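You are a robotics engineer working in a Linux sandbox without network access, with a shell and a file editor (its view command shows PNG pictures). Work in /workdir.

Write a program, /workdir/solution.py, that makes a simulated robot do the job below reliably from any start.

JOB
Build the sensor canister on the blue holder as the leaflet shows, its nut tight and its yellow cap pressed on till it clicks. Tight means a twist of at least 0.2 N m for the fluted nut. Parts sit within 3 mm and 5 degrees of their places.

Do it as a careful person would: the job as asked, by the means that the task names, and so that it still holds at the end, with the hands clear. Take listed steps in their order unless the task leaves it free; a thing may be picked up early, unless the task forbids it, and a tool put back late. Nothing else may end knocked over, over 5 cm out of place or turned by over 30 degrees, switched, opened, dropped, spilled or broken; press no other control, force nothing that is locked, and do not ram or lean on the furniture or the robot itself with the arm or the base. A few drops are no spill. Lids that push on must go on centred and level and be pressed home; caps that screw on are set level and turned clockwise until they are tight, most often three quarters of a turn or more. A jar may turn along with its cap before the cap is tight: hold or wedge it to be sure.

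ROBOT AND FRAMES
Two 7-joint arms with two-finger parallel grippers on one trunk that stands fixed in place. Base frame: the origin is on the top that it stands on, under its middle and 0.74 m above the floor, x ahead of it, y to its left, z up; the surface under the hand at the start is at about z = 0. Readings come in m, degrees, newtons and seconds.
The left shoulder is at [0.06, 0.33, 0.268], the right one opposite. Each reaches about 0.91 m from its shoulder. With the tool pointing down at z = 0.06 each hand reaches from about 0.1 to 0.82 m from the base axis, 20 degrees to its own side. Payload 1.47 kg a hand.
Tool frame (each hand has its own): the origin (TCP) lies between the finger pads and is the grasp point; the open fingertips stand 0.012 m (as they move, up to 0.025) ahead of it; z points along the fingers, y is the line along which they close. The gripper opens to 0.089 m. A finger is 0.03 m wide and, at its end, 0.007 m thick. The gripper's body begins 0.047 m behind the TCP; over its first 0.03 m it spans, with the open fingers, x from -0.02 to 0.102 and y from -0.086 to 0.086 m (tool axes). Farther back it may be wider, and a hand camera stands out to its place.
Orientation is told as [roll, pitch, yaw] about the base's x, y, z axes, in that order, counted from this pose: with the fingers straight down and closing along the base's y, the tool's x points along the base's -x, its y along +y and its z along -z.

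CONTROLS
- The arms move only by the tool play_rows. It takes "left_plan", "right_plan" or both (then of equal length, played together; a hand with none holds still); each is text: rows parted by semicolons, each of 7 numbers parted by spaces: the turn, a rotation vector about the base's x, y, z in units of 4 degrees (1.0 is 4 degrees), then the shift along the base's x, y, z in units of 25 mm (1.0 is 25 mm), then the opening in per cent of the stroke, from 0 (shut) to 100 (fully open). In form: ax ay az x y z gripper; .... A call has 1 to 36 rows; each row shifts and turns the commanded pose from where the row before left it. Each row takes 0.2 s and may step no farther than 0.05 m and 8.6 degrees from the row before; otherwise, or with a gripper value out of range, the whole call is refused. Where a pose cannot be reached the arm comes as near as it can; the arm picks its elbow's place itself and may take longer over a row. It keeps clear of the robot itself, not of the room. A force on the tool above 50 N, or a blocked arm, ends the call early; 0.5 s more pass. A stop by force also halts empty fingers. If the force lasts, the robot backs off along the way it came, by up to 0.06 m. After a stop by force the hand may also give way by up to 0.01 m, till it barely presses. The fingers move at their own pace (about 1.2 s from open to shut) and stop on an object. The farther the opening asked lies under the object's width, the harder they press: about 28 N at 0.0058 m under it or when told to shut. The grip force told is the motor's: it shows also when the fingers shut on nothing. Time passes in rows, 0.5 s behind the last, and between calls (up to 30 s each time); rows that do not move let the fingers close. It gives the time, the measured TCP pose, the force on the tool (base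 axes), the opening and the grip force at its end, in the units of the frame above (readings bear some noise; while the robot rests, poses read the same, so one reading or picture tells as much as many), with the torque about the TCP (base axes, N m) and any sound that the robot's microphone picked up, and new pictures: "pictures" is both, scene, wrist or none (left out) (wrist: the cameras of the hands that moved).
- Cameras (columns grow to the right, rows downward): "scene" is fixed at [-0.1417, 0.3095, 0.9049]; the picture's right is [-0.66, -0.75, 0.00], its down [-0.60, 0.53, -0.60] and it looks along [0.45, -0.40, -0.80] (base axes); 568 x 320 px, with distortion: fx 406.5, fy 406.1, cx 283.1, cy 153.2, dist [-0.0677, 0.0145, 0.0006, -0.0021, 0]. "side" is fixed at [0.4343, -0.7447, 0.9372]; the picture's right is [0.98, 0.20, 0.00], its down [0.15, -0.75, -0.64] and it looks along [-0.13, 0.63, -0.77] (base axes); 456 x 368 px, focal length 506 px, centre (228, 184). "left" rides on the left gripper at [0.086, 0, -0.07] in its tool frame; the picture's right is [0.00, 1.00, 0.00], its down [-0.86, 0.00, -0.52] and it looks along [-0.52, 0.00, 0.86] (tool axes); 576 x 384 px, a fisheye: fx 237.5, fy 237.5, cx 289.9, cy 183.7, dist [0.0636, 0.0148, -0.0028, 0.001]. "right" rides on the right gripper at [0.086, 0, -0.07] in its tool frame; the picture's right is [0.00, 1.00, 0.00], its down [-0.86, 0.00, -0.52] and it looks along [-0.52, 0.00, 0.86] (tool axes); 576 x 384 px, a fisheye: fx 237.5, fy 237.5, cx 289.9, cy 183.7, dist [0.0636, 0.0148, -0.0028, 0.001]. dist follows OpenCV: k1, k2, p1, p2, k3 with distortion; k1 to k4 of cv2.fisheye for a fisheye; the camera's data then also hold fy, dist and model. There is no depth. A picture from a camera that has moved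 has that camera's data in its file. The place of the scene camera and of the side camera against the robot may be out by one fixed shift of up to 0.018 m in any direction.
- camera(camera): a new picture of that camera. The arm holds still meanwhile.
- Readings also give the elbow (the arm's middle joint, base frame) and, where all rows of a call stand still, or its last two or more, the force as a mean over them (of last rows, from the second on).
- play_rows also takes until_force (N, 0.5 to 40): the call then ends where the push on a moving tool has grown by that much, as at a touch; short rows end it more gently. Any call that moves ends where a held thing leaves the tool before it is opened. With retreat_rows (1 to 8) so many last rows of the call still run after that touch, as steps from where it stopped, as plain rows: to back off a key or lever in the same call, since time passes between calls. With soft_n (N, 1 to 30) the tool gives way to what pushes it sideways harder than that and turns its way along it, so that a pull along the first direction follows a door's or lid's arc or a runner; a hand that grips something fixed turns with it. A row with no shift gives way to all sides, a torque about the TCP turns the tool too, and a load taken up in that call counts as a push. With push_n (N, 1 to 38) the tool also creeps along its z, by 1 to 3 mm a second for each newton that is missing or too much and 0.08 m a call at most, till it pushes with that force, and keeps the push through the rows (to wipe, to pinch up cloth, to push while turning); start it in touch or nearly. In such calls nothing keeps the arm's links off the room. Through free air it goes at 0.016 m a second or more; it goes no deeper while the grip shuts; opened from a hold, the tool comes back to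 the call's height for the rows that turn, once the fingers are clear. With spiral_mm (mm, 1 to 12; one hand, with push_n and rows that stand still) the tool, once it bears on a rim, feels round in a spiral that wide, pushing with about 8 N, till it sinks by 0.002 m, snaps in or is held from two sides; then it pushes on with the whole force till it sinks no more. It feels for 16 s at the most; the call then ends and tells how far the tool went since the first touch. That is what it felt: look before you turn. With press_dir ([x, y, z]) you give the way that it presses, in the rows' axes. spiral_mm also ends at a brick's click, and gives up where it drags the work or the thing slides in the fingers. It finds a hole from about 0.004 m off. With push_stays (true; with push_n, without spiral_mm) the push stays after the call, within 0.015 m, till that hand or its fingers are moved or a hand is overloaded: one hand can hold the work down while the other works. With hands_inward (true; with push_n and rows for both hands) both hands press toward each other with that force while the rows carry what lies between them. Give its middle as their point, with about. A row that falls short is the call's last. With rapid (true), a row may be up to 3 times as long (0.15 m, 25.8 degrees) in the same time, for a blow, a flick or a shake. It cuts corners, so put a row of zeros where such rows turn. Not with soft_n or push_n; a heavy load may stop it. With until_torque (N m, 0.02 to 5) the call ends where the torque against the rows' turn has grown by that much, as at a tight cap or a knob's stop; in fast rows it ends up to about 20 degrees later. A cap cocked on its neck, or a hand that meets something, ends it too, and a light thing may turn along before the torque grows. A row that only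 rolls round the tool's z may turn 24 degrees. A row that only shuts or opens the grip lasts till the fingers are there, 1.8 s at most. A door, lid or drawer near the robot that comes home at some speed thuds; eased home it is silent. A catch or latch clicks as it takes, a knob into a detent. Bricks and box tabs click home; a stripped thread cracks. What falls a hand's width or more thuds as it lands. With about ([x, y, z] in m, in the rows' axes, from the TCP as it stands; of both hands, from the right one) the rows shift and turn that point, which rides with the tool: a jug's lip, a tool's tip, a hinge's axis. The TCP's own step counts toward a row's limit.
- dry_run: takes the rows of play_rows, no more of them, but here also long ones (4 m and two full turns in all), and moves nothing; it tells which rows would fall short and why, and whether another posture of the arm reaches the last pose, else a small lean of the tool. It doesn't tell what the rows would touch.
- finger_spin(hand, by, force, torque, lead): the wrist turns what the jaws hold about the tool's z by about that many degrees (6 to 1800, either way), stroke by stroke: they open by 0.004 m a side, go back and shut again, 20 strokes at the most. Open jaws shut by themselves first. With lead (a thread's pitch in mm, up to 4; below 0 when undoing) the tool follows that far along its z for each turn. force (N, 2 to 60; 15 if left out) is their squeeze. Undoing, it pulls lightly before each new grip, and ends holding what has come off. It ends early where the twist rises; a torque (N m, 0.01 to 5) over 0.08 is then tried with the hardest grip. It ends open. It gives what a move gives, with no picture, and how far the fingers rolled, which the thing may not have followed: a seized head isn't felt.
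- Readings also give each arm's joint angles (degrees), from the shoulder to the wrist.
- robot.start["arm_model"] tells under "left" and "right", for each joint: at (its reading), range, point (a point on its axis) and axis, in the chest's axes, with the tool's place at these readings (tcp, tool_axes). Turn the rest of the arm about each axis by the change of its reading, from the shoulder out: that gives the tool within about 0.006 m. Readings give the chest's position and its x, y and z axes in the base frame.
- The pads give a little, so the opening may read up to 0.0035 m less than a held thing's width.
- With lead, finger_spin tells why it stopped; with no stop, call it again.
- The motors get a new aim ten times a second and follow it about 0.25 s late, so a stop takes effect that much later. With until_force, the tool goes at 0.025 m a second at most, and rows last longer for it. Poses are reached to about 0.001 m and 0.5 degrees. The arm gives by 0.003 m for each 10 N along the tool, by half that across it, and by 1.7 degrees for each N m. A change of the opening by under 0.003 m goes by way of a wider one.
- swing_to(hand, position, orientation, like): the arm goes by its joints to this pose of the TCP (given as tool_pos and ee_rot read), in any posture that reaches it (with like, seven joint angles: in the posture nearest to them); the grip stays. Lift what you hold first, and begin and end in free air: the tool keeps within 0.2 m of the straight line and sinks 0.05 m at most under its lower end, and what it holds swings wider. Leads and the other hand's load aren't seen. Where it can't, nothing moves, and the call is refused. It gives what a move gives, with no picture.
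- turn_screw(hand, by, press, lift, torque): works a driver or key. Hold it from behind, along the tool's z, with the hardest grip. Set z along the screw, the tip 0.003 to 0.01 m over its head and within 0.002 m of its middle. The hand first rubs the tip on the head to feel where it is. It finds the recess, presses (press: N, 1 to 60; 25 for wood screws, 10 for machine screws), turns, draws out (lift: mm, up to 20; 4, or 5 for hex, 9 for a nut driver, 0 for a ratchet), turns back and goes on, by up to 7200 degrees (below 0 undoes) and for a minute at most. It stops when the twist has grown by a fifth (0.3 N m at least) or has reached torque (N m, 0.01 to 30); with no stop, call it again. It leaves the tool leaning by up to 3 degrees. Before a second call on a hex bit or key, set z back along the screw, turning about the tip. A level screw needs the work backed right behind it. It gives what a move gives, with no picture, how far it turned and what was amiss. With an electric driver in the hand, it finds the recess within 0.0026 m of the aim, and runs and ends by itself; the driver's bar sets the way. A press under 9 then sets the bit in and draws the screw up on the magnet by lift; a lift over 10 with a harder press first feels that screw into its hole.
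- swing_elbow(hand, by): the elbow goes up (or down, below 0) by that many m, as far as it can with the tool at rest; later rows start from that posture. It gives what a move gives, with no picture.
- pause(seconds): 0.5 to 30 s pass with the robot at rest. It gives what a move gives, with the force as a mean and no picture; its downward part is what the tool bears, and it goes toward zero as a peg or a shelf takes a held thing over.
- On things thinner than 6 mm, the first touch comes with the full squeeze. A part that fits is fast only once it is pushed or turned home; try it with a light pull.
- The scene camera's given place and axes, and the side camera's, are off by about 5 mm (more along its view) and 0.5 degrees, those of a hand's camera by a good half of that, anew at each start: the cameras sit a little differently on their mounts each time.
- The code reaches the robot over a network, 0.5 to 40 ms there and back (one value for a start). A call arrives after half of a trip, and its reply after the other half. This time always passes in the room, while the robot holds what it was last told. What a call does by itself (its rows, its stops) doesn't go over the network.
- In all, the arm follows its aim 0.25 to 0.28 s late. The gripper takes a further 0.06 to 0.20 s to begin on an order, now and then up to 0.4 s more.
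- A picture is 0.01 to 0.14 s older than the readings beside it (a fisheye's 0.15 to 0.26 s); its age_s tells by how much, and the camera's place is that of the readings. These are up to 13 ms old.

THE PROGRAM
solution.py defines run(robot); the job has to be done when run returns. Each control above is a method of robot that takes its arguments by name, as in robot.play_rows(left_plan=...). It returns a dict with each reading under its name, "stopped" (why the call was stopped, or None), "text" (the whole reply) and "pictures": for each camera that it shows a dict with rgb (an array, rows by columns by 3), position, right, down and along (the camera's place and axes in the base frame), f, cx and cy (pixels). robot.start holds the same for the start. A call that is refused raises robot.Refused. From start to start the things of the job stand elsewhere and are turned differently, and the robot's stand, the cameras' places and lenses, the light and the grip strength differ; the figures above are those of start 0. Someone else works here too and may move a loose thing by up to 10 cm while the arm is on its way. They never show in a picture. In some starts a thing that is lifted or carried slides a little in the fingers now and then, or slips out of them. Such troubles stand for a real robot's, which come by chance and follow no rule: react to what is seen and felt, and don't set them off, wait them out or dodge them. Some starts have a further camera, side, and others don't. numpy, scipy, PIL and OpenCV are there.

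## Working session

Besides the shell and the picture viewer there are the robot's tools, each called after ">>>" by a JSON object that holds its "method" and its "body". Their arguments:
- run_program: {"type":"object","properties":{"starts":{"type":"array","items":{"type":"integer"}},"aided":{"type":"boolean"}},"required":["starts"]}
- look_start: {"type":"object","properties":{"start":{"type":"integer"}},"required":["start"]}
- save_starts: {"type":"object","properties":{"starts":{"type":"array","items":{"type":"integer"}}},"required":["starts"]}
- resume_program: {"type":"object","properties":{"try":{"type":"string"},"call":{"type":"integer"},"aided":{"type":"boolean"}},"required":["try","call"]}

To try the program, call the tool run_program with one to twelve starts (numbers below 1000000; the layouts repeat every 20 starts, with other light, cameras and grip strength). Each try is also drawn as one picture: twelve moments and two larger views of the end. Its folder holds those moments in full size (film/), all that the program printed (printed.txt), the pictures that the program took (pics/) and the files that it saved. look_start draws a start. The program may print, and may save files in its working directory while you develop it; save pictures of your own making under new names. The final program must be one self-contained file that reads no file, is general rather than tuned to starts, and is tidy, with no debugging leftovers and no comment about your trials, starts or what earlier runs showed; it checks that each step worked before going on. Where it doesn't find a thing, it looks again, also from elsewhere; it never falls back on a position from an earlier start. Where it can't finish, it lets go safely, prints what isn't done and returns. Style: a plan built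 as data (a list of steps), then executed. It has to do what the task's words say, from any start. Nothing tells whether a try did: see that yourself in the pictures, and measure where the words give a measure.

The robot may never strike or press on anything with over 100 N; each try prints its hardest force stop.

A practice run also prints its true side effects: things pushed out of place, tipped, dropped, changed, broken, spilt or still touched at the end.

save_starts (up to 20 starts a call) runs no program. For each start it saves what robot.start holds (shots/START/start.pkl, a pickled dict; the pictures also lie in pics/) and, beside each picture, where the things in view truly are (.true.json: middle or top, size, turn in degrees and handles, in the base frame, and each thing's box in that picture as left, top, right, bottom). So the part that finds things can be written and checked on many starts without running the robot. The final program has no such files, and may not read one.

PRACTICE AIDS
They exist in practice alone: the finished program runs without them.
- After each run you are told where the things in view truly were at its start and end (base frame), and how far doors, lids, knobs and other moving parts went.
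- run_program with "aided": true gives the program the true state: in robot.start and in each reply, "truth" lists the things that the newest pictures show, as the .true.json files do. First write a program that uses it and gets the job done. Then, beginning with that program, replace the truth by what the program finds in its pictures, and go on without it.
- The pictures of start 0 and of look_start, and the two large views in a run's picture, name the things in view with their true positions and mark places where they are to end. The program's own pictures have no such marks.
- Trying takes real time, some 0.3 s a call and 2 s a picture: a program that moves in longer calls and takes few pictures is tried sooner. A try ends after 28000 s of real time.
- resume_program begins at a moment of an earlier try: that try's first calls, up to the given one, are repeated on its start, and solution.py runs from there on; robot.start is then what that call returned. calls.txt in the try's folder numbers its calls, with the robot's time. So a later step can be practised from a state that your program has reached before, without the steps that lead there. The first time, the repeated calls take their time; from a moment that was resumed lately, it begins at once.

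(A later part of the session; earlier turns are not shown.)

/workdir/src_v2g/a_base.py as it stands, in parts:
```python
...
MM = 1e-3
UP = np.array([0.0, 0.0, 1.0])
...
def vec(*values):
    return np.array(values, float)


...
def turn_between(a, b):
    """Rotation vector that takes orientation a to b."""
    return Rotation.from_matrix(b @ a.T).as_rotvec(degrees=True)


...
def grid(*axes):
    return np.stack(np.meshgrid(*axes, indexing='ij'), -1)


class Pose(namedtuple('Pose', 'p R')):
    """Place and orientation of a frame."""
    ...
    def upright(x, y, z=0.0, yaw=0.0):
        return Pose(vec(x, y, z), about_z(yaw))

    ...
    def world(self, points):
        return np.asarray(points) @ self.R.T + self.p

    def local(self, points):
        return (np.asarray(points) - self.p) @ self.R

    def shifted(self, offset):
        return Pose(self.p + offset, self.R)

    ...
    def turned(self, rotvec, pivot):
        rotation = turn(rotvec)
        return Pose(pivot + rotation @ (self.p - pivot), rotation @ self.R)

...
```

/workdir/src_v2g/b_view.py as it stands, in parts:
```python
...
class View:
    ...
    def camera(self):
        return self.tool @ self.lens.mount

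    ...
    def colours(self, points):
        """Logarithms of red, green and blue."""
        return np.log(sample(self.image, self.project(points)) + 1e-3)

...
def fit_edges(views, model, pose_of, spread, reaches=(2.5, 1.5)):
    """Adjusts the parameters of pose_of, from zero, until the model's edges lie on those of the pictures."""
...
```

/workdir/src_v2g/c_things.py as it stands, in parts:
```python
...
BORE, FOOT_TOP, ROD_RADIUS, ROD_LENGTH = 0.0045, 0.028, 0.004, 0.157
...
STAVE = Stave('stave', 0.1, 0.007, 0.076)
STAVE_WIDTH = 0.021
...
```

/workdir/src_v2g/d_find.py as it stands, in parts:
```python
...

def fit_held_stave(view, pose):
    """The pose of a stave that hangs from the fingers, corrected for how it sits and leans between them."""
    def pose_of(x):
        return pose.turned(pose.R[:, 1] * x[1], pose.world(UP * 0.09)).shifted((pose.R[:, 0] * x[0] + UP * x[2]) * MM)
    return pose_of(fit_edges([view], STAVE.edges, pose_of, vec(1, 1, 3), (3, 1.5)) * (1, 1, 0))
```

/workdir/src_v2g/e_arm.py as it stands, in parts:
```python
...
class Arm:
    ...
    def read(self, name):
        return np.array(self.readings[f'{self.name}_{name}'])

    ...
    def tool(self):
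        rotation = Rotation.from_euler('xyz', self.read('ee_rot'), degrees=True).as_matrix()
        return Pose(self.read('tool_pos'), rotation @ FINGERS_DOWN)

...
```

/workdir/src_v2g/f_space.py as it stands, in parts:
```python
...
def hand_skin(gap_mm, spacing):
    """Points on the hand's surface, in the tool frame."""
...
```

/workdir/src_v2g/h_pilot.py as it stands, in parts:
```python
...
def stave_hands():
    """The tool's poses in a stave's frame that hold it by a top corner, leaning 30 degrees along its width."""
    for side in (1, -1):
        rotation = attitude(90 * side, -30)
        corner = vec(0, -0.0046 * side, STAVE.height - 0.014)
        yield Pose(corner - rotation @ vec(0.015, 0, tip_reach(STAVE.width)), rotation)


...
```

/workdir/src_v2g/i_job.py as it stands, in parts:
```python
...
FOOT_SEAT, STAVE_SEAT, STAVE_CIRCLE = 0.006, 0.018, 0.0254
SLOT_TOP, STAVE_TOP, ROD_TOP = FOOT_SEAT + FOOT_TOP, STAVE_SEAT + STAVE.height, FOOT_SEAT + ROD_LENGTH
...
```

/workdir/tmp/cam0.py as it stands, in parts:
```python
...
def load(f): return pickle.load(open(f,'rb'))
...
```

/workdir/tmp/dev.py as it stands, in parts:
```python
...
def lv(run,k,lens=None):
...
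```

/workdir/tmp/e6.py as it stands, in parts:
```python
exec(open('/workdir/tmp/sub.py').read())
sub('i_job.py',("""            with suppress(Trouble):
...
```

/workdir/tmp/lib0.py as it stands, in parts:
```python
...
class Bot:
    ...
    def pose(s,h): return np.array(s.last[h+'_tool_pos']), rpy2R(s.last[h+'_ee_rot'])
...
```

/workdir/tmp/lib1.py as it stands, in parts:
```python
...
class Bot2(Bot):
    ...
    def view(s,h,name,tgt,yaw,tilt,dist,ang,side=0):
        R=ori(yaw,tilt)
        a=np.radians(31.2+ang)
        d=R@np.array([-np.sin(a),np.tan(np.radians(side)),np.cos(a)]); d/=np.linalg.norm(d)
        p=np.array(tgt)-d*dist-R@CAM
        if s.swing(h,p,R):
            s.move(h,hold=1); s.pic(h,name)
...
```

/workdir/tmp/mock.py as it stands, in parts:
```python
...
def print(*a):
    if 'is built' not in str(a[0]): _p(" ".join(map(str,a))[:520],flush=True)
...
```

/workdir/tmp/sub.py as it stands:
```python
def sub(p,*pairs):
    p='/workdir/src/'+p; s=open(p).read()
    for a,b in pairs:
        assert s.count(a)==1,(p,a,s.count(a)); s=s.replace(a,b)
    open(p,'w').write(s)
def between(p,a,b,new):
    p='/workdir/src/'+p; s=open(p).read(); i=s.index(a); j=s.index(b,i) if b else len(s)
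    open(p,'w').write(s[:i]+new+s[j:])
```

```bash
cd /workdir; cat > tmp/q5.py <<'E'
exec(open('/workdir/tmp/dev.py').read())
def swing_of(view,pose):
    side=np.sign(pose.local(view.camera.p)[1])*STAVE_WIDTH/2
    end=grid([-0.002,-0.001,0.0],[side],[0.001,0.002,-0.001,-0.002]).reshape(-1,3)
    def redness_step(a):
        c=view.colours(pose.turned(pose.R[:,0]*a,pose.world(STAVE.middle)).world(end))
        return (c[:,0]-c[:,1])@np.sign(end[:,2])/6
    A=np.arange(-14,14.1,0.5); S=np.array([redness_step(a) for a in A])
    return A[S.argmax()],S.max()
out=[]
for run in sorted(os.listdir('runs')):
    if run[:3] not in ('027','028','029'): continue
    for f in sorted(glob.glob(f'runs/{run}/v*.pkl')):
        d=pickle.load(open(f,'rb'))
        if d['load'] and d['load'][0]=='stave':
            v=lv(run,int(f[-7:-4])); pose=fit_held_stave(v,v.held); a,s=swing_of(v,pose)
            t=min(v.T,key=lambda t:np.linalg.norm(pose.world(STAVE.middle)-t['centre']))
            out.append((a*np.sign(pose.local(v.camera.p)[1]),s,t['tilt'] if t['tilt']<90 else 180-t['tilt'],run[-7:]+f[-8:-4]))
a=np.array([o[0] for o in out]); print(len(a),np.unique(a,return_counts=True)); print(np.percentile([o[1] for o in out],[0,2,10,50]).round(2))
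print([(float(o[0]),round(float(o[1]),2),o[2],o[3]) for o in out if abs(o[0]-np.median(a))>2 or o[2]>1])
E
python tmp/q5.py
```

```text
187 (array([-10.5,  -7. ,  -5. ,  -4. ,  -3.5,  -3. ,  -2.5,  -2. ,  -1.5,  -1. ,  -0.5,   0.5]), array([ 1,  1,  1,  3,  9, 44, 55, 39, 25,  5,  3,  1]))
[0.41 0.44 0.48 0.58]
[(-7.0, 0.47, 2, 'start44v250'), (0.5, 0.55, 1, 'start40v175'), (-3.5, 0.62, 2, 'start52v124'), (-3.0, 0.68, 2, 'start52v142'), (-10.5, 0.47, 8, 'start63v184'), (-5.0, 0.41, 3, 'start64v278')]
```

```bash
cd /workdir; cat > tmp/e.py <<'E'
exec(open('/workdir/tmp/sub.py').read())
s=open('/workdir/src/d_find.py').read()
i=s.index('def fit_held_stave')
s=s[:i]+'''def held_stave_turn(view, pose):
    """The angle by which a held stave has turned about the fingers' line of closing, from where its colour ends."""
    def contrast(angle):
        c = view.colours(pose.turned(pose.R[:, 0] * angle, pose.world(STAVE.middle)).world(end))
        return (c[:, 0] - c[:, 1]) @ np.sign(end[:, 2])

    side = np.sign(pose.local(view.camera.p)[1])
    end = grid([-2, -1, 0], [8.3 * side], [-2, -1, 1, 2]).reshape(-1, 3) * MM
    angle = max(np.arange(-14, 14.1, 0.5), key=contrast)
    return angle if abs(angle) > 2 and contrast(angle) > 1.8 else 0.0


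def fit_held_stave(view, pose):
    """The pose of a stave that hangs from the fingers, corrected for how it sits and leans between them."""
    def pose_of(x):
        return pose.turned(pose.R[:, 1] * x[1], pose.world(UP * 0.09)).shifted((pose.R[:, 0] * x[0] + UP * x[2]) * MM)

    fitted = pose_of(fit_edges([view], STAVE.edges, pose_of, vec(1, 1, 3), (3, 1.5)) * (1, 1, 0))
    return fitted.turned(fitted.R[:, 0] * held_stave_turn(view, fitted), fitted.world(STAVE.middle))
'''
open('/workdir/src/d_find.py','w').write(s)
E
python tmp/e.py; cat > tmp/q5.py <<'E'
exec(open('/workdir/tmp/dev.py').read())
n=0
for run in sorted(os.listdir('runs')):
    if run[:3] not in ('027','028','029'): continue
    for f in sorted(glob.glob(f'runs/{run}/v*.pkl')):
        d=pickle.load(open(f,'rb'))
        if d['load'] and d['load'][0]=='stave':
            v=lv(run,int(f[-7:-4])); pose=fit_held_stave(v,v.held); n+=1
            a=turn_between(v.held.R,pose.R)@v.held.R[:,0]
            if abs(a)>0.5:
                t=min(v.T,key=lambda t:np.linalg.norm(pose.world(STAVE.middle)-t['centre']))
                print(run,f[-8:-4],round(a,1),'truth tilt',t['tilt'],'hand tilt after %.0f'%(90-Pose(vec(0,0,0),(pose.R.T@v.tool.R)).lean+90))
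print(n)
E
python tmp/q5.py; awk 'length>120' src/*.py
```

```text
027_start44 v250 -4.0 truth tilt 2 hand tilt after 26
028_start40 v175 -3.0 truth tilt 1 hand tilt after 33
029_start48 v219 2.5 truth tilt 0 hand tilt after 32
029_start62 v202 2.5 truth tilt 0 hand tilt after 33
029_start63 v184 -7.5 truth tilt 8 hand tilt after 23
029_start69 v174 2.5 truth tilt 1 hand tilt after 33
187
```

```bash
cd /workdir; sed -i 's/if abs(angle) > 2 and contrast/if abs(angle) > 3 and contrast/' src/d_find.py; cat > tmp/q6.py <<'E'
exec(open('/workdir/tmp/dev.py').read())
seat=Pose.upright(STAVE_CIRCLE,0,STAVE_SEAT)
for hand in list(stave_hands())[:1]:
    for a in (-12,-8,-4,0,4,8):
        tool=seat@hand.turned(vec(a,0,0),STAVE.middle); P=tool.world(hand_skin(12,0.001))
        near=np.hypot(P[:,0],P[:,1])<ROD_RADIUS+0.001
        print(a,'tilt %.0f'%(180-tool.lean),'clear over rod mm',round((P[near,2].min()-ROD_TOP)*1000,1) if near.any() else None)
E
python tmp/q6.py
```

```text
-12 tilt 18 clear over rod mm -21.6
-8 tilt 22 clear over rod mm -19.9
-4 tilt 26 clear over rod mm -17.9
0 tilt 30 clear over rod mm -15.1
4 tilt 34 clear over rod mm None
8 tilt 38 clear over rod mm None
```

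```bash
cd /workdir; cat src/a_base.py; sed -n 1,59p src/b_view.py; ./build.sh; python -m pyflakes solution.py 2>&1 | head; grep -n "open(\|pickle\|truth\|print(" solution.py; python tmp/mock.py 3 10 2>&1 | tail -2 | cut -c1-150
```

```text
"""Builds the sensor canister on its holder with two arms and their hand cameras.

Lengths are in metres and angles in degrees unless a name says otherwise.
"""
import re
from collections import namedtuple
from contextlib import contextmanager, suppress
from copy import copy
from functools import lru_cache
from itertools import product

import cv2
import numpy as np
from scipy import ndimage
from scipy.optimize import least_squares
from scipy.spatial.transform import Rotation

cv2.setNumThreads(1)

MM = 1e-3
UP = np.array([0.0, 0.0, 1.0])
FINGERS_DOWN = np.diag([-1.0, 1.0, -1.0])


class Trouble(Exception):
    """A step cannot be finished."""


# ---------------------------------------------------------------- geometry

def vec(*values):
    return np.array(values, float)


def unit(v):
    return v / (np.linalg.norm(v, axis=-1, keepdims=True) + 1e-12)


def turn(rotvec):
    return cv2.Rodrigues(np.radians(np.asarray(rotvec, float)))[0]


def turn_between(a, b):
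    """Rotation vector that takes orientation a to b."""
    return Rotation.from_matrix(b @ a.T).as_rotvec(degrees=True)


def about_z(angle):
    return turn([0, 0, angle])


def leaning(yaw, lean):
    return about_z(yaw) @ turn([0, lean, 0])


def attitude(yaw, tilt=0.0):
    """Tool orientation; a positive tilt lifts the camera's side."""
    return leaning(yaw, tilt) @ FINGERS_DOWN


def wrap(angle, period=360.0):
    return (angle + period / 2) % period - period / 2


def bearing(v):
    return np.degrees(np.arctan2(v[1], v[0]))


def roll_pitch_yaw(rotation):
    yaw = bearing(rotation[:, 0])
    rest = about_z(-yaw) @ rotation
    return [float(angle) for angle in (bearing([rest[1, 1], -rest[1, 2]]), bearing([rest[0, 0], -rest[2, 0]]), yaw)]


def flat_distance(a, b):
    return np.linalg.norm((np.asarray(a) - b)[..., :2], axis=-1)


def square(middle, reach):
    """Two opposite corners of a square on the table."""
    return middle[:2] - reach, middle[:2] + reach


def grid(*axes):
    return np.stack(np.meshgrid(*axes, indexing='ij'), -1)


class Pose(namedtuple('Pose', 'p R')):
    """Place and orientation of a frame."""

    @staticmethod
    def upright(x, y, z=0.0, yaw=0.0):
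        return Pose(vec(x, y, z), about_z(yaw))

    @property
    def yaw(self):
        return bearing(self.R[:, 0])

    @property
    def lean(self):
        return np.degrees(np.arccos(np.clip(self.R[2, 2], -1, 1)))

    def world(self, points):
        return np.asarray(points) @ self.R.T + self.p

    def local(self, points):
        return (np.asarray(points) - self.p) @ self.R

    def shifted(self, offset):
        return Pose(self.p + offset, self.R)

    def backed(self, distance):
        return self.shifted(-distance * self.R[:, 2])

    def turned(self, rotvec, pivot):
        rotation = turn(rotvec)
        return Pose(pivot + rotation @ (self.p - pivot), rotation @ self.R)

    def inverse(self):
        return Pose(-self.p @ self.R, self.R.T)

    def __matmul__(self, other):
        return Pose(self.world(other.p), self.R @ other.R)


# ---------------------------------------------------------------- the hand's shape

def tip_reach(gap):
    """How far the fingertips stand ahead of the TCP at this opening."""
    return 0.0252 - 0.059 + np.sqrt(0.059 ** 2 - ((gap - 0.015) / 2) ** 2)


def hand_boxes(gap):
    """The hand as boxes (lowest corner, highest corner) in the tool frame."""
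    g, tip = gap / 2 / MM, tip_reach(gap) / MM
    elbow = 57 + 0.75 * g
    finger = [(-15, g, tip - 41, 15, g + 7, tip),
              (-9, g, tip - 41, 9, g + 14, tip - 10),
              (-11, g - 2, tip - 56, 11, g + 24, tip - 38),
              (-9, 0, -75, 9, (g + 24 + elbow) / 2, tip - 52),
              (-9, 0, -85, 9, elbow, tip - 62)]
    other = [(x0, -y1, z0, x1, -y0, z1) for x0, y0, z0, x1, y1, z1 in finger]
    body = [(-29, -55, -85, 29, 55, -47),
            (-38, -55, -155, 38, 55, -85),
            (-61, -18, -126, -30, 18, -79),
            (30, -12, -135, 85, 12, -90),
            (76, -16, -77, 103, 16, -64),
            (71, -16, -104, 113, 16, -77)]
    return np.array(finger + other + body).reshape(-1, 2, 3) * MM


def box_corners(boxes):
    pick = grid(*[[0, 1]] * 3).reshape(8, 3)
    return boxes[:, :1] + pick * (boxes[:, 1:] - boxes[:, :1])


# ---------------------------------------------------------------- pictures

CAMERA_MOUNT = Pose(vec(0.086, 0, -0.07), turn([0, -31.2, 0]) @ about_z(90))


class Lens:
    """A hand camera: its fisheye model and its mount, which calibration corrects."""

    def __init__(self, picture):
        self.focal = vec(picture['f'], picture['fy'])
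        self.centre = vec(picture['cx'], picture['cy'])
        self.dist = np.asarray(picture['dist'], float)
        self.correct(np.zeros(6))

    def correct(self, error):
        self.error = np.array(error)
        self.mount = CAMERA_MOUNT @ Pose(self.error[:3] * MM, turn(self.error[3:]))

    def project(self, points):
        radial = np.hypot(points[..., 0], points[..., 1]) + 1e-9
        angle = np.minimum(np.arctan2(radial, points[..., 2]), 1.5)
        a2, k = angle * angle, self.dist
        scale = angle * (1 + a2 * (k[0] + a2 * (k[1] + a2 * (k[2] + a2 * k[3])))) / radial
        return points[..., :2] * scale[..., None] * self.focal + self.centre


def sample(image, uv, interpolation=cv2.INTER_LINEAR):
    """Values of the image at pixel places of any shape; zero outside it."""
    flat = uv.reshape(-1, 2).astype(np.float32)
    padded = np.pad(flat, ((0, 256 - len(flat) % 256), (0, 0))).reshape(-1, 256, 2)
    values = cv2.remap(image, padded, None, interpolation)
    return values.reshape(-1, *image.shape[2:])[:len(flat)].reshape(uv.shape[:-1] + image.shape[2:])


class View:
    """One hand picture, scaled so that the table is white."""

    def __init__(self, lens, rgb, tool, gap):
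        self.lens, self.tool, self.gap = lens, tool, gap
        self.image = cv2.GaussianBlur(rgb.astype(np.float32) + 12, (0, 0), 0.6)
        self.open = np.zeros(rgb.shape[:2], np.uint8)
        cv2.circle(self.open, tuple(int(c) for c in lens.centre), rgb.shape[1] // 2 - 8, 1, -1)
        self.open[:2] = self.open[-2:] = 0
        self.field = self.open.copy()
        for corners in box_corners(hand_boxes(gap))[:11]:
            self.hide(tool.world(corners), 7)
        table = grid(np.arange(0.1, 0.55, 0.01), np.arange(-0.55, 0.35, 0.01), [0.0]).reshape(-1, 3)
        table = sample(self.image, self.project(table[self.shows(table)]))
        self.image /= np.median(table if len(table) > 100 else self.image[self.open > 0], 0)

    @property
    def camera(self):
        return self.tool @ self.lens.mount

    def project(self, points):
        return self.lens.project(self.camera.local(points))

2094 solution.py
python3.13: No module named pyflakes
2052:                print(f'{step.title}: {trouble}')
2092:            print('Not done: ' + '; '.join(rest.title for rest in PLAN[index:]))
2094:    print('The canister is built.')
3 sim 504 cpu 9.1 Lfoo Ldis Ldis Lspa' Lbat Lboa Lsta Lsta Rsta ~r Rsta Rsta Rsta Rlid-8 Rnut-32 Rcap-16
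10 sim 496 cpu 10.6 Lfoo Ldis Ldis Rspa-16 ~r Lbat ~l ~r Lboa-8 Lsta Lsta Lsta Lsta Rsta ~r Rsta Rlid Rnut Rcap-16
```

```bash
cd /workdir; cp -r src src_v2h; cp solution.py tmp/solution_v2h.py; md5sum solution.py
```

```text
99e9067d123b20471329944c9aba7f77  solution.py
```

>>> {"method": "run_program", "body": {"starts": [110,111,112,113,114,115,116,117,118,119], "aided": false}}

```text
start 110: the program ran to its end; ended at 632 s after 290 calls; force stops 0; side effects: none; picture: runs/030_start110/film.png
truly, at the start (base frame, m): canister foot middle [0.318, 0.115, 0.079], turned -134.0 degrees; ballast disc middle [0.201, 0.026, 0.006], turned -5.0 degrees; ballast disc middle [0.313, 0.231, 0.006], turned -135.0 degrees; nylon spacer middle [0.15, -0.165, 0.005], turned 153.0 degrees; ring battery middle [0.401, 0.273, 0.007], turned 122.0 degrees; logger board middle [0.267, 0.299, 0.006], turned 47.0 degrees; force stave middle [0.342, -0.2, 0.054], turned -90.0 degrees; force stave middle [0.342, -0.255, 0.054], turned -90.0 degrees; force stave middle [0.342, -0.31, 0.054], turned -90.0 degrees; force stave middle [0.402, -0.2, 0.054], turned -90.0 degrees; force stave middle [0.402, -0.255, 0.054], turned -90.0 degrees; force stave middle [0.402, -0.31, 0.054], turned -90.0 degrees; canister lid middle [0.152, 0.118, 0.012], turned -127.0 degrees; fluted nut middle [0.407, -0.048, 0.008], turned -96.0 degrees; marker cap middle [0.248, -0.302, 0.008], turned -76.0 degrees; leaflet middle [0.578, -0.06, 0.133], turned -90.0 degrees
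truly, at the end (base frame, m): canister foot middle [0.307, -0.05, 0.085], turned -152.0 degrees; ballast disc middle [0.307, -0.05, 0.04], turned -9.0 degrees; ballast disc middle [0.307, -0.05, 0.052], turned -139.0 degrees; nylon spacer middle [0.307, -0.05, 0.063], turned 154.0 degrees; ring battery middle [0.307, -0.05, 0.075], turned 124.0 degrees; logger board middle [0.307, -0.05, 0.088], turned 51.0 degrees; force stave middle [0.319, -0.073, 0.068], turned 28.0 degrees; force stave middle [0.293, -0.072, 0.068], turned -33.0 degrees; force stave middle [0.333, -0.051, 0.068], turned 87.0 degrees; force stave middle [0.295, -0.027, 0.068], turned -152.0 degrees; force stave middle [0.282, -0.049, 0.068], turned -92.0 degrees; force stave middle [0.321, -0.029, 0.068], turned 148.0 degrees; canister lid middle [0.307, -0.051, 0.122], turned -136.0 degrees; fluted nut middle [0.307, -0.05, 0.142], turned -123.0 degrees; marker cap middle [0.307, -0.05, 0.163], turned -78.0 degrees; leaflet middle [0.578, -0.06, 0.133], turned -90.0 degrees
tighten the nut: the nut is not tight
The canister is built.

start 111: the program ran to its end; ended at 575 s after 279 calls; force stops 0; side effects: none; picture: runs/030_start111/film.png
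truly, at the start (base frame, m): canister foot middle [0.328, -0.197, 0.079], turned -132.0 degrees; ballast disc middle [0.209, -0.119, 0.006], turned 171.0 degrees; ballast disc middle [0.097, -0.169, 0.006], turned -142.0 degrees; nylon spacer middle [0.425, -0.309, 0.005], turned 0.0 degrees; ring battery middle [0.349, -0.117, 0.007], turned -145.0 degrees; logger board middle [0.413, -0.091, 0.006], turned 30.0 degrees; force stave middle [0.56, -0.288, 0.054], turned -45.0 degrees; force stave middle [0.599, -0.327, 0.054], turned -45.0 degrees; force stave middle [0.638, -0.366, 0.054], turned -45.0 degrees; force stave middle [0.602, -0.246, 0.054], turned -45.0 degrees; force stave middle [0.641, -0.285, 0.054], turned -45.0 degrees; force stave middle [0.68, -0.324, 0.054], turned -45.0 degrees; canister lid middle [0.452, -0.462, 0.012], turned -57.0 degrees; fluted nut middle [0.487, -0.566, 0.008], turned 42.0 degrees; marker cap middle [0.457, -0.351, 0.008], turned -131.0 degrees; leaflet middle [0.546, 0.03, 0.133], turned -42.0 degrees
truly, at the end (base frame, m): canister foot middle [0.429, -0.207, 0.085], turned -104.0 degrees; ballast disc middle [0.429, -0.207, 0.04], turned -117.0 degrees; ballast disc middle [0.429, -0.207, 0.052], turned -139.0 degrees; nylon spacer middle [0.429, -0.207, 0.063], turned -4.0 degrees; ring battery middle [0.429, -0.207, 0.075], turned -151.0 degrees; logger board middle [0.429, -0.207, 0.088], turned 29.0 degrees; force stave middle [0.436, -0.232, 0.068], turned 15.0 degrees; force stave middle [0.455, -0.214, 0.068], turned 76.0 degrees; force stave middle [0.423, -0.183, 0.068], turned -164.0 degrees; force stave middle [0.447, -0.189, 0.068], turned 136.0 degrees; force stave middle [0.404, -0.201,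 0.068], turned -104.0 degrees; force stave middle [0.412, -0.226, 0.068], turned -44.0 degrees; canister lid middle [0.43, -0.208, 0.122], turned -59.0 degrees; fluted nut middle [0.429, -0.207, 0.142], turned 44.0 degrees; marker cap middle [0.429, -0.207, 0.164], turned -142.0 degrees; leaflet middle [0.546, 0.03, 0.133], turned -42.0 degrees
The canister is built.

start 112: the program ran to its end; ended at 591 s after 278 calls; force stops 0; side effects: none; picture: runs/030_start112/film.png
truly, at the start (base frame, m): canister foot middle [0.363, -0.12, 0.079], turned 89.0 degrees; ballast disc middle [0.439, -0.337, 0.006], turned 102.0 degrees; ballast disc middle [0.207, -0.089, 0.006], turned -3.0 degrees; nylon spacer middle [0.271, 0.046, 0.005], turned 43.0 degrees; ring battery middle [0.518, -0.136, 0.007], turned 93.0 degrees; logger board middle [0.302, -0.265, 0.006], turned -144.0 degrees; force stave middle [0.56, -0.288, 0.054], turned -45.0 degrees; force stave middle [0.599, -0.327, 0.054], turned -45.0 degrees; force stave middle [0.638, -0.366, 0.054], turned -45.0 degrees; force stave middle [0.602, -0.246, 0.054], turned -45.0 degrees; force stave middle [0.641, -0.285, 0.054], turned -45.0 degrees; force stave middle [0.68, -0.324, 0.054], turned -45.0 degrees; canister lid middle [0.536, -0.487, 0.012], turned -93.0 degrees; fluted nut middle [0.521, -0.354, 0.008], turned 20.0 degrees; marker cap middle [0.409, -0.397, 0.008], turned -15.0 degrees; leaflet middle [0.596, 0.005, 0.133], turned -43.0 degrees
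truly, at the end (base frame, m): canister foot middle [0.429, -0.207, 0.085], turned 135.0 degrees; ballast disc middle [0.43, -0.207, 0.04], turned 101.0 degrees; ballast disc middle [0.429, -0.207, 0.052], turned -8.0 degrees; nylon spacer middle [0.429, -0.208, 0.063], turned 42.0 degrees; ring battery middle [0.429, -0.207, 0.075], turned 101.0 degrees; logger board middle [0.429, -0.208, 0.088], turned -144.0 degrees; force stave middle [0.436, -0.233, 0.068], turned 14.0 degrees; force stave middle [0.454, -0.214, 0.068], turned 75.0 degrees; force stave middle [0.422, -0.182, 0.068], turned -165.0 degrees; force stave middle [0.447, -0.189, 0.068], turned 135.0 degrees; force stave middle [0.404, -0.201, 0.068], turned -105.0 degrees; force stave middle [0.411, -0.226, 0.068], turned -45.0 degrees; canister lid middle [0.429, -0.208, 0.122], turned -94.0 degrees; fluted nut middle [0.429, -0.207, 0.142], turned -14.0 degrees; marker cap middle [0.429, -0.207, 0.163], turned -21.0 degrees; leaflet middle [0.596, 0.005, 0.133], turned -43.0 degrees
The canister is built.

start 113: the program ran to its end; ended at 621 s after 288 calls; force stops 0; side effects: none; picture: runs/030_start113/film.png
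truly, at the start (base frame, m): canister foot middle [0.253, 0.077, 0.079], turned -41.0 degrees; ballast disc middle [0.409, 0.162, 0.006], turned 143.0 degrees; ballast disc middle [0.207, 0.231, 0.006], turned 155.0 degrees; nylon spacer middle [0.407, -0.268, 0.005], turned 24.0 degrees; ring battery middle [0.176, -0.055, 0.007], turned -145.0 degrees; logger board middle [0.388, -0.126, 0.006], turned 150.0 degrees; force stave middle [0.292, -0.25, 0.054], turned -90.0 degrees; force stave middle [0.292, -0.305, 0.054], turned -90.0 degrees; force stave middle [0.292, -0.36, 0.054], turned -90.0 degrees; force stave middle [0.352, -0.25, 0.054], turned -90.0 degrees; force stave middle [0.352, -0.305, 0.054], turned -90.0 degrees; force stave middle [0.352, -0.36, 0.054], turned -90.0 degrees; canister lid middle [0.152, -0.149, 0.012], turned -102.0 degrees; fluted nut middle [0.217, -0.322, 0.008], turned 132.0 degrees; marker cap middle [0.195, -0.388, 0.008], turned 159.0 degrees; leaflet middle [0.536, -0.1, 0.133], turned -90.0 degrees
truly, at the end (base frame, m): canister foot middle [0.257, -0.1, 0.085], turned -92.0 degrees; ballast disc middle [0.257, -0.1, 0.04], turned 140.0 degrees; ballast disc middle [0.257, -0.1, 0.052], turned 156.0 degrees; nylon spacer middle [0.257, -0.1, 0.063], turned 31.0 degrees; ring battery middle [0.257, -0.1, 0.075], turned -148.0 degrees; logger board middle [0.257, -0.1, 0.088], turned 143.0 degrees; force stave middle [0.271, -0.079, 0.068], turned 148.0 degrees; force stave middle [0.269, -0.123, 0.068], turned 28.0 degrees; force stave middle [0.283, -0.101, 0.068], turned 88.0 degrees; force stave middle [0.231, -0.099, 0.068], turned -93.0 degrees; force stave middle [0.245, -0.078, 0.068], turned -152.0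 degrees; force stave middle [0.243, -0.122, 0.068], turned -32.0 degrees; canister lid middle [0.257, -0.101, 0.122], turned -96.0 degrees; fluted nut middle [0.257, -0.1, 0.142], turned 90.0 degrees; marker cap middle [0.257, -0.1, 0.163], turned 163.0 degrees; leaflet middle [0.536, -0.1, 0.133], turned -90.0 degrees
tighten the nut: the nut is not tight
The canister is built.

start 114: the program ran to its end; ended at 590 s after 279 calls; force stops 0; side effects: none; picture: runs/030_start114/film.png
truly, at the start (base frame, m): canister foot middle [0.221, 0.202, 0.079], turned 106.0 degrees; ballast disc middle [0.316, 0.144, 0.006], turned 52.0 degrees; ballast disc middle [0.423, -0.125, 0.006], turned 63.0 degrees; nylon spacer middle [0.375, -0.055, 0.005], turned -108.0 degrees; ring battery middle [0.412, 0.02, 0.007], turned -113.0 degrees; logger board middle [0.137, 0.01, 0.006], turned 53.0 degrees; force stave middle [0.342, -0.25, 0.054], turned -90.0 degrees; force stave middle [0.342, -0.305, 0.054], turned -90.0 degrees; force stave middle [0.342, -0.36, 0.054], turned -90.0 degrees; force stave middle [0.402, -0.25, 0.054], turned -90.0 degrees; force stave middle [0.402, -0.305, 0.054], turned -90.0 degrees; force stave middle [0.402, -0.36, 0.054], turned -90.0 degrees; canister lid middle [0.223, -0.128, 0.012], turned -74.0 degrees; fluted nut middle [0.223, -0.391, 0.008], turned -28.0 degrees; marker cap middle [0.145, -0.248, 0.008], turned -25.0 degrees; leaflet middle [0.586, -0.1, 0.133], turned -90.0 degrees
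truly, at the end (base frame, m): canister foot middle [0.307, -0.1, 0.085], turned 88.0 degrees; ballast disc middle [0.307, -0.1, 0.052], turned 51.0 degrees; ballast disc middle [0.308, -0.1, 0.04], turned 61.0 degrees; nylon spacer middle [0.307, -0.1, 0.063], turned -105.0 degrees; ring battery middle [0.307, -0.1, 0.075], turned -113.0 degrees; logger board middle [0.307, -0.1, 0.088], turned 54.0 degrees; force stave middle [0.321, -0.078, 0.068], turned 148.0 degrees; force stave middle [0.318, -0.122, 0.068], turned 28.0 degrees; force stave middle [0.333, -0.101, 0.068], turned 88.0 degrees; force stave middle [0.295, -0.078, 0.068], turned -152.0 degrees; force stave middle [0.293, -0.122, 0.068], turned -32.0 degrees; force stave middle [0.281, -0.099, 0.068], turned -92.0 degrees; canister lid middle [0.307, -0.1, 0.122], turned -67.0 degrees; fluted nut middle [0.307, -0.1, 0.142], turned -39.0 degrees; marker cap middle [0.307, -0.1, 0.163], turned -23.0 degrees; leaflet middle [0.586, -0.1, 0.133], turned -90.0 degrees
The canister is built.

start 115: the program ran to its end; ended at 632 s after 309 calls; force stops 0; side effects: none; picture: runs/030_start115/film.png
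truly, at the start (base frame, m): canister foot middle [0.167, -0.062, 0.079], turned 116.0 degrees; ballast disc middle [0.183, 0.192, 0.006], turned -2.0 degrees; ballast disc middle [0.42, 0.005, 0.006], turned 166.0 degrees; nylon spacer middle [0.286, 0.05, 0.005], turned 162.0 degrees; ring battery middle [0.442, -0.104, 0.007], turned 73.0 degrees; logger board middle [0.327, -0.2, 0.006], turned -73.0 degrees; force stave middle [0.392, -0.25, 0.054], turned -90.0 degrees; force stave middle [0.392, -0.305, 0.054], turned -90.0 degrees; force stave middle [0.392, -0.36, 0.054], turned -90.0 degrees; force stave middle [0.452, -0.25, 0.054], turned -90.0 degrees; force stave middle [0.452, -0.305, 0.054], turned -90.0 degrees; force stave middle [0.452, -0.36, 0.054], turned -90.0 degrees; canister lid middle [0.183, -0.183, 0.012], turned 107.0 degrees; fluted nut middle [0.26, -0.314, 0.008], turned -175.0 degrees; marker cap middle [0.518, -0.394, 0.008], turned 47.0 degrees; leaflet middle [0.622, -0.107, 0.133], turned -90.0 degrees
truly, at the end (base frame, m): canister foot middle [0.357, -0.1, 0.085], turned 89.0 degrees; ballast disc middle [0.358, -0.1, 0.052], turned -148.0 degrees; ballast disc middle [0.357, -0.1, 0.04], turned 163.0 degrees; nylon spacer middle [0.358, -0.1, 0.063], turned 146.0 degrees; ring battery middle [0.357, -0.1, 0.075], turned 68.0 degrees; logger board middle [0.357, -0.1, 0.088], turned -80.0 degrees; force stave middle [0.371, -0.078, 0.068], turned 149.0 degrees; force stave middle [0.383, -0.1, 0.068], turned 88.0 degrees; force stave middle [0.369, -0.123, 0.068], turned 29.0 degrees; force stave middle [0.345, -0.077, 0.068], turned -152.0 degrees; force stave middle [0.344, -0.122, 0.068], turned -31.0 degrees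; force stave middle [0.332, -0.099, 0.068], turned -91.0 degrees; canister lid middle [0.358, -0.1, 0.122], turned 111.0 degrees; fluted nut middle [0.357, -0.1, 0.142], turned 150.0 degrees; marker cap middle [0.357, -0.1, 0.163], turned 33.0 degrees; leaflet middle [0.622, -0.107, 0.133], turned -90.0 degrees
thread on the second ballast disc: the ballast disc slipped out of the fingers
The canister is built.

start 116: the program ran to its end; ended at 642 s after 286 calls; force stops 0; side effects: none; picture: runs/030_start116/film.png
truly, at the start (base frame, m): canister foot middle [0.509, -0.176, 0.079], turned -3.0 degrees; ballast disc middle [0.379, 0.043, 0.006], turned -143.0 degrees; ballast disc middle [0.307, -0.001, 0.006], turned 33.0 degrees; nylon spacer middle [0.301, -0.072, 0.005], turned 128.0 degrees; ring battery middle [0.312, -0.283, 0.007], turned -6.0 degrees; logger board middle [0.428, -0.11, 0.006], turned 45.0 degrees; force stave middle [0.56, -0.288, 0.054], turned -45.0 degrees; force stave middle [0.599, -0.327, 0.054], turned -45.0 degrees; force stave middle [0.638, -0.366, 0.054], turned -45.0 degrees; force stave middle [0.602, -0.246, 0.054], turned -45.0 degrees; force stave middle [0.641, -0.285, 0.054], turned -45.0 degrees; force stave middle [0.68, -0.324, 0.054], turned -45.0 degrees; canister lid middle [0.253, -0.13, 0.012], turned 126.0 degrees; fluted nut middle [0.295, -0.435, 0.008], turned 134.0 degrees; marker cap middle [0.468, -0.378, 0.008], turned -149.0 degrees; leaflet middle [0.626, -0.01, 0.133], turned -45.0 degrees
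truly, at the end (base frame, m): canister foot middle [0.429, -0.207, 0.085], turned 15.0 degrees; ballast disc middle [0.429, -0.208, 0.052], turned 141.0 degrees; ballast disc middle [0.429, -0.208, 0.04], turned 29.0 degrees; nylon spacer middle [0.429, -0.208, 0.063], turned 124.0 degrees; ring battery middle [0.429, -0.207, 0.075], turned -3.0 degrees; logger board middle [0.429, -0.207, 0.088], turned 39.0 degrees; force stave middle [0.436, -0.232, 0.068], turned 15.0 degrees; force stave middle [0.453, -0.214, 0.068], turned 75.0 degrees; force stave middle [0.422, -0.182, 0.068], turned -165.0 degrees; force stave middle [0.447, -0.189, 0.068], turned 135.0 degrees; force stave middle [0.41, -0.226, 0.068], turned -45.0 degrees; force stave middle [0.404, -0.201, 0.068], turned -105.0 degrees; canister lid middle [0.429, -0.207, 0.122], turned 137.0 degrees; fluted nut middle [0.429, -0.207, 0.142], turned 111.0 degrees; marker cap middle [0.429, -0.207, 0.163], turned -158.0 degrees; leaflet middle [0.626, -0.01, 0.133], turned -45.0 degrees
The canister is built.

start 117: the program ran to its end; ended at 529 s after 146 calls; force stops 1, the hardest at 50 N; side effects: none; picture: runs/030_start117/film.png
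truly, at the start (base frame, m): canister foot middle [0.174, 0.247, 0.079], turned 90.0 degrees; ballast disc middle [0.266, 0.209, 0.006], turned 88.0 degrees; ballast disc middle [0.275, -0.011, 0.006], turned 105.0 degrees; nylon spacer middle [0.419, 0.021, 0.005], turned -86.0 degrees; ring battery middle [0.435, -0.106, 0.007], turned -104.0 degrees; logger board middle [0.406, 0.1, 0.006], turned 126.0 degrees; force stave middle [0.392, -0.2, 0.054], turned -90.0 degrees; force stave middle [0.392, -0.255, 0.054], turned -90.0 degrees; force stave middle [0.392, -0.31, 0.054], turned -90.0 degrees; force stave middle [0.452, -0.2, 0.054], turned -90.0 degrees; force stave middle [0.452, -0.255, 0.054], turned -90.0 degrees; force stave middle [0.452, -0.31, 0.054], turned -90.0 degrees; canister lid middle [0.242, -0.228, 0.012], turned -11.0 degrees; fluted nut middle [0.209, -0.055, 0.008], turned -123.0 degrees; marker cap middle [0.533, -0.381, 0.008], turned 53.0 degrees; leaflet middle [0.624, -0.043, 0.133], turned -89.0 degrees
truly, at the end (base frame, m): canister foot middle [0.174, 0.247, 0.079], turned 90.0 degrees; ballast disc middle [0.266, 0.209, 0.006], turned 88.0 degrees; ballast disc middle [0.275, -0.011, 0.006], turned 105.0 degrees; nylon spacer middle [0.419, 0.021, 0.005], turned -86.0 degrees; ring battery middle [0.435, -0.106, 0.007], turned -104.0 degrees; logger board middle [0.406, 0.1, 0.006], turned 126.0 degrees; force stave middle [0.392, -0.2, 0.054], turned -90.0 degrees; force stave middle [0.392, -0.255, 0.054], turned -90.0 degrees; force stave middle [0.392, -0.31, 0.054], turned -90.0 degrees; force stave middle [0.452, -0.2, 0.054], turned -90.0 degrees; force stave middle [0.452, -0.255, 0.054], turned -90.0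 degrees; force stave middle [0.452, -0.31, 0.054], turned -90.0 degrees; canister lid middle [0.242, -0.228, 0.012], turned -11.0 degrees; fluted nut middle [0.209, -0.055, 0.008], turned -123.0 degrees; marker cap middle [0.533, -0.381, 0.008], turned 53.0 degrees; thread cap middle [0.307, -0.703, 0.112], turned -90.0 degrees
set the foot into the holder: the foot is no longer where it was
set the foot into the holder: the foot is no longer where it was
set the foot into the holder: the right arm was stopped on its way
set the foot into the holder: the foot is no longer where it was
set the foot into the holder: the right arm was stopped on its way
set the foot into the holder: the right arm was stopped on its way
set the foot into the holder: the foot is no longer where it was
set the foot into the holder: the foot is no longer where it was
Not done: set the foot into the holder; thread on the first ballast disc; thread on the second ballast disc; thread on the spacer; thread on the battery; thread on the logger board; set stave 1, pads outward; set stave 2, pads outward; set stave 3, pads outward; set stave 4, pads outward; set stave 5, pads outward; set stave 6, pads outward; put the lid on; put the nut on; tighten the nut; put the cap on; press the cap till it clicks; stand clear

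start 118: the program ran to its end; ended at 661 s after 312 calls; force stops 0; side effects: none; picture: runs/030_start118/film.png
truly, at the start (base frame, m): canister foot middle [0.149, 0.114, 0.079], turned -35.0 degrees; ballast disc middle [0.303, 0.003, 0.006], turned 122.0 degrees; ballast disc middle [0.07, -0.215, 0.006], turned -86.0 degrees; nylon spacer middle [0.279, 0.076, 0.005], turned 132.0 degrees; ring battery middle [0.241, -0.204, 0.007], turned -89.0 degrees; logger board middle [0.191, -0.099, 0.006], turned 30.0 degrees; force stave middle [0.489, -0.218, 0.054], turned -45.0 degrees; force stave middle [0.528, -0.257, 0.054], turned -45.0 degrees; force stave middle [0.567, -0.295, 0.054], turned -45.0 degrees; force stave middle [0.532, -0.175, 0.054], turned -45.0 degrees; force stave middle [0.571, -0.214, 0.054], turned -45.0 degrees; force stave middle [0.61, -0.253, 0.054], turned -45.0 degrees; canister lid middle [0.375, -0.464, 0.012], turned -87.0 degrees; fluted nut middle [0.318, -0.238, 0.008], turned -73.0 degrees; marker cap middle [0.276, -0.153, 0.008], turned 23.0 degrees; leaflet middle [0.56, -0.002, 0.133], turned -47.0 degrees
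truly, at the end (base frame, m): canister foot middle [0.359, -0.136, 0.085], turned -44.0 degrees; ballast disc middle [0.359, -0.137, 0.052], turned -94.0 degrees; ring battery middle [0.359, -0.137, 0.075], turned -89.0 degrees; logger board middle [0.359, -0.137, 0.088], turned -37.0 degrees; force stave middle [0.377, -0.118, 0.068], turned 136.0 degrees; force stave middle [0.384, -0.143, 0.068], turned 76.0 degrees; force stave middle [0.352, -0.111, 0.068], turned -164.0 degrees; force stave middle [0.366, -0.162, 0.068], turned 16.0 degrees; force stave middle [0.334, -0.13, 0.068], turned -104.0 degrees; force stave middle [0.341, -0.155, 0.068], turned -44.0 degrees; canister lid middle [0.359, -0.137, 0.122], turned -90.0 degrees; fluted nut middle [0.359, -0.136, 0.142], turned -102.0 degrees; marker cap middle [0.359, -0.136, 0.163], turned 16.0 degrees; leaflet middle [0.56, -0.002, 0.133], turned -47.0 degrees
thread on the logger board: the logger board is no longer where it was
The canister is built.

start 119: the program ran to its end; ended at 666 s after 301 calls; force stops 0; side effects: none; picture: runs/030_start119/film.png
truly, at the start (base frame, m): canister foot middle [0.223, 0.057, 0.079], turned 62.0 degrees; ballast disc middle [0.409, 0.142, 0.006], turned -13.0 degrees; ballast disc middle [0.252, 0.175, 0.006], turned 73.0 degrees; nylon spacer middle [0.252, -0.142, 0.005], turned 18.0 degrees; ring battery middle [0.326, 0.039, 0.007], turned 12.0 degrees; logger board middle [0.409, -0.039, 0.006], turned -11.0 degrees; force stave middle [0.342, -0.2, 0.054], turned -90.0 degrees; force stave middle [0.342, -0.255, 0.054], turned -90.0 degrees; force stave middle [0.342, -0.31, 0.054], turned -90.0 degrees; force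 stave middle [0.402, -0.2, 0.054], turned -90.0 degrees; force stave middle [0.402, -0.255, 0.054], turned -90.0 degrees; force stave middle [0.402, -0.31, 0.054], turned -90.0 degrees; canister lid middle [0.467, -0.385, 0.012], turned 125.0 degrees; fluted nut middle [0.184, -0.242, 0.008], turned 59.0 degrees; marker cap middle [0.21, -0.071, 0.008], turned 21.0 degrees; tennis ball middle [0.333, -0.507, 0.037], turned -63.0 degrees
truly, at the end (base frame, m): canister foot middle [0.307, -0.05, 0.085], turned 28.0 degrees; ballast disc middle [0.307, -0.05, 0.04], turned -16.0 degrees; ballast disc middle [0.307, -0.05, 0.052], turned 74.0 degrees; nylon spacer middle [0.307, -0.05, 0.063], turned 20.0 degrees; ring battery middle [0.307, -0.05, 0.075], turned 8.0 degrees; logger board middle [0.307, -0.05, 0.088], turned -18.0 degrees; force stave middle [0.319, -0.073, 0.068], turned 28.0 degrees; force stave middle [0.293, -0.072, 0.068], turned -33.0 degrees; force stave middle [0.331, -0.051, 0.068], turned 88.0 degrees; force stave middle [0.295, -0.027, 0.068], turned -152.0 degrees; force stave middle [0.281, -0.049, 0.068], turned -92.0 degrees; force stave middle [0.321, -0.028, 0.068], turned 148.0 degrees; canister lid middle [0.306, -0.05, 0.122], turned 128.0 degrees; fluted nut middle [0.307, -0.05, 0.142], turned 27.0 degrees; marker cap middle [0.307, -0.05, 0.164], turned 21.0 degrees; leaflet middle [0.573, -0.039, 0.133], turned -89.0 degrees
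put the lid on: the lid is no longer where it was
The canister is built.
```

```bash
cd /workdir; ls runs/030_start117 runs/030_start117/pics | head -70 | tr '\n' ' '; echo; head -60 runs/030_start117/calls.txt | tr '\n' ';'; grep -v "play_rows$\|swing_to$" runs/030_start117/calls.txt | head; cat runs/030_start117/pics/$(ls runs/030_start117/pics | grep json | sed -n 6p)
```

```text
runs/030_start117: calls.txt film film.png pics printed.txt solution.py  runs/030_start117/pics: 000_left.json 000_left.png 000_right.json 000_right.png 000_scene.json 000_scene.png 000_side.json 000_side.png 002_right.json 002_right.png 005_right.json 005_right.png 007_left.json 007_left.png 010_left.json 010_left.png 012_right.json 012_right.png 015_right.json 015_right.png 018_right.json 018_right.png 020_right.json 020_right.png 025_left.json 025_left.png 027_left.json 027_left.png 030_right.json 030_right.png 032_right.json 032_right.png 035_left.json 035_left.png 037_left.json 037_left.png 040_right.json 040_right.png 042_right.json 042_right.png 045_right.json 045_right.png 048_right.json 048_right.png 051_right.json 051_right.png 055_right.json 055_right.png 060_right.json 060_right.png 062_right.json 062_right.png 065_right.json 065_right.png 068_right.json 068_right.png 070_right.json 070_right.png 073_right.json 073_right.png 078_right.json 
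1 3.4 s swing_to;2 4.2 s play_rows;3 5.5 s swing_to;4 6.2 s play_rows;5 9.8 s swing_to;6 10.5 s play_rows;7 11.9 s swing_to;8 12.6 s play_rows;9 14.5 s swing_to;10 15.3 s play_rows;11 16.7 s swing_to;12 17.4 s play_rows;13 25.3 s swing_to;14 26.1 s play_rows;15 30.2 s swing_to;16 31.0 s play_rows;17 33.7 s swing_to;18 36.1 s swing_to;19 36.8 s play_rows;20 40.9 s swing_to;21 41.6 s play_rows;22 44.3 s swing_to;23 45.0 s play_rows;24 46.3 s swing_to;25 47.0 s play_rows;26 49.5 s swing_to;27 50.2 s play_rows;28 51.7 s swing_to;29 52.4 s play_rows;30 54.4 s swing_to;31 55.1 s play_rows;32 56.5 s swing_to;33 57.2 s play_rows;34 89.6 s swing_to;35 90.3 s play_rows;36 91.2 s play_rows;37 93.5 s swing_to;38 94.2 s play_rows;39 100.2 s swing_to;40 100.9 s play_rows;41 119.5 s play_rows;42 120.8 s swing_to;43 121.5 s play_rows;44 123.4 s play_rows;45 124.6 s play_rows;46 126.2 s swing_to;47 126.9 s play_rows;48 129.9 s swing_to;49 130.7 s play_rows;50 133.8 s swing_to;51 134.5 s play_rows;52 163.6 s swing_to;53 164.3 s play_rows;54 166.6 s swing_to;55 167.3 s play_rows;56 170.4 s swing_to;57 171.5 s play_rows;58 172.2 s play_rows;59 190.7 s play_rows;60 194.0 s swing_to;{"position": [0.2997, -0.5804, 0.4296], "right": [-0.7219, -0.692, 0.0004], "down": [-0.6645, 0.6933, 0.2787], "along": [-0.1931, 0.2009, -0.9604], "f": 237.5, "cx": 289.9, "cy": 183.7, "fy": 237.5, "dist": [0.0636, 0.0148, -0.0028, 0.001], "model": "fisheye", "age_s": 0.226}
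```

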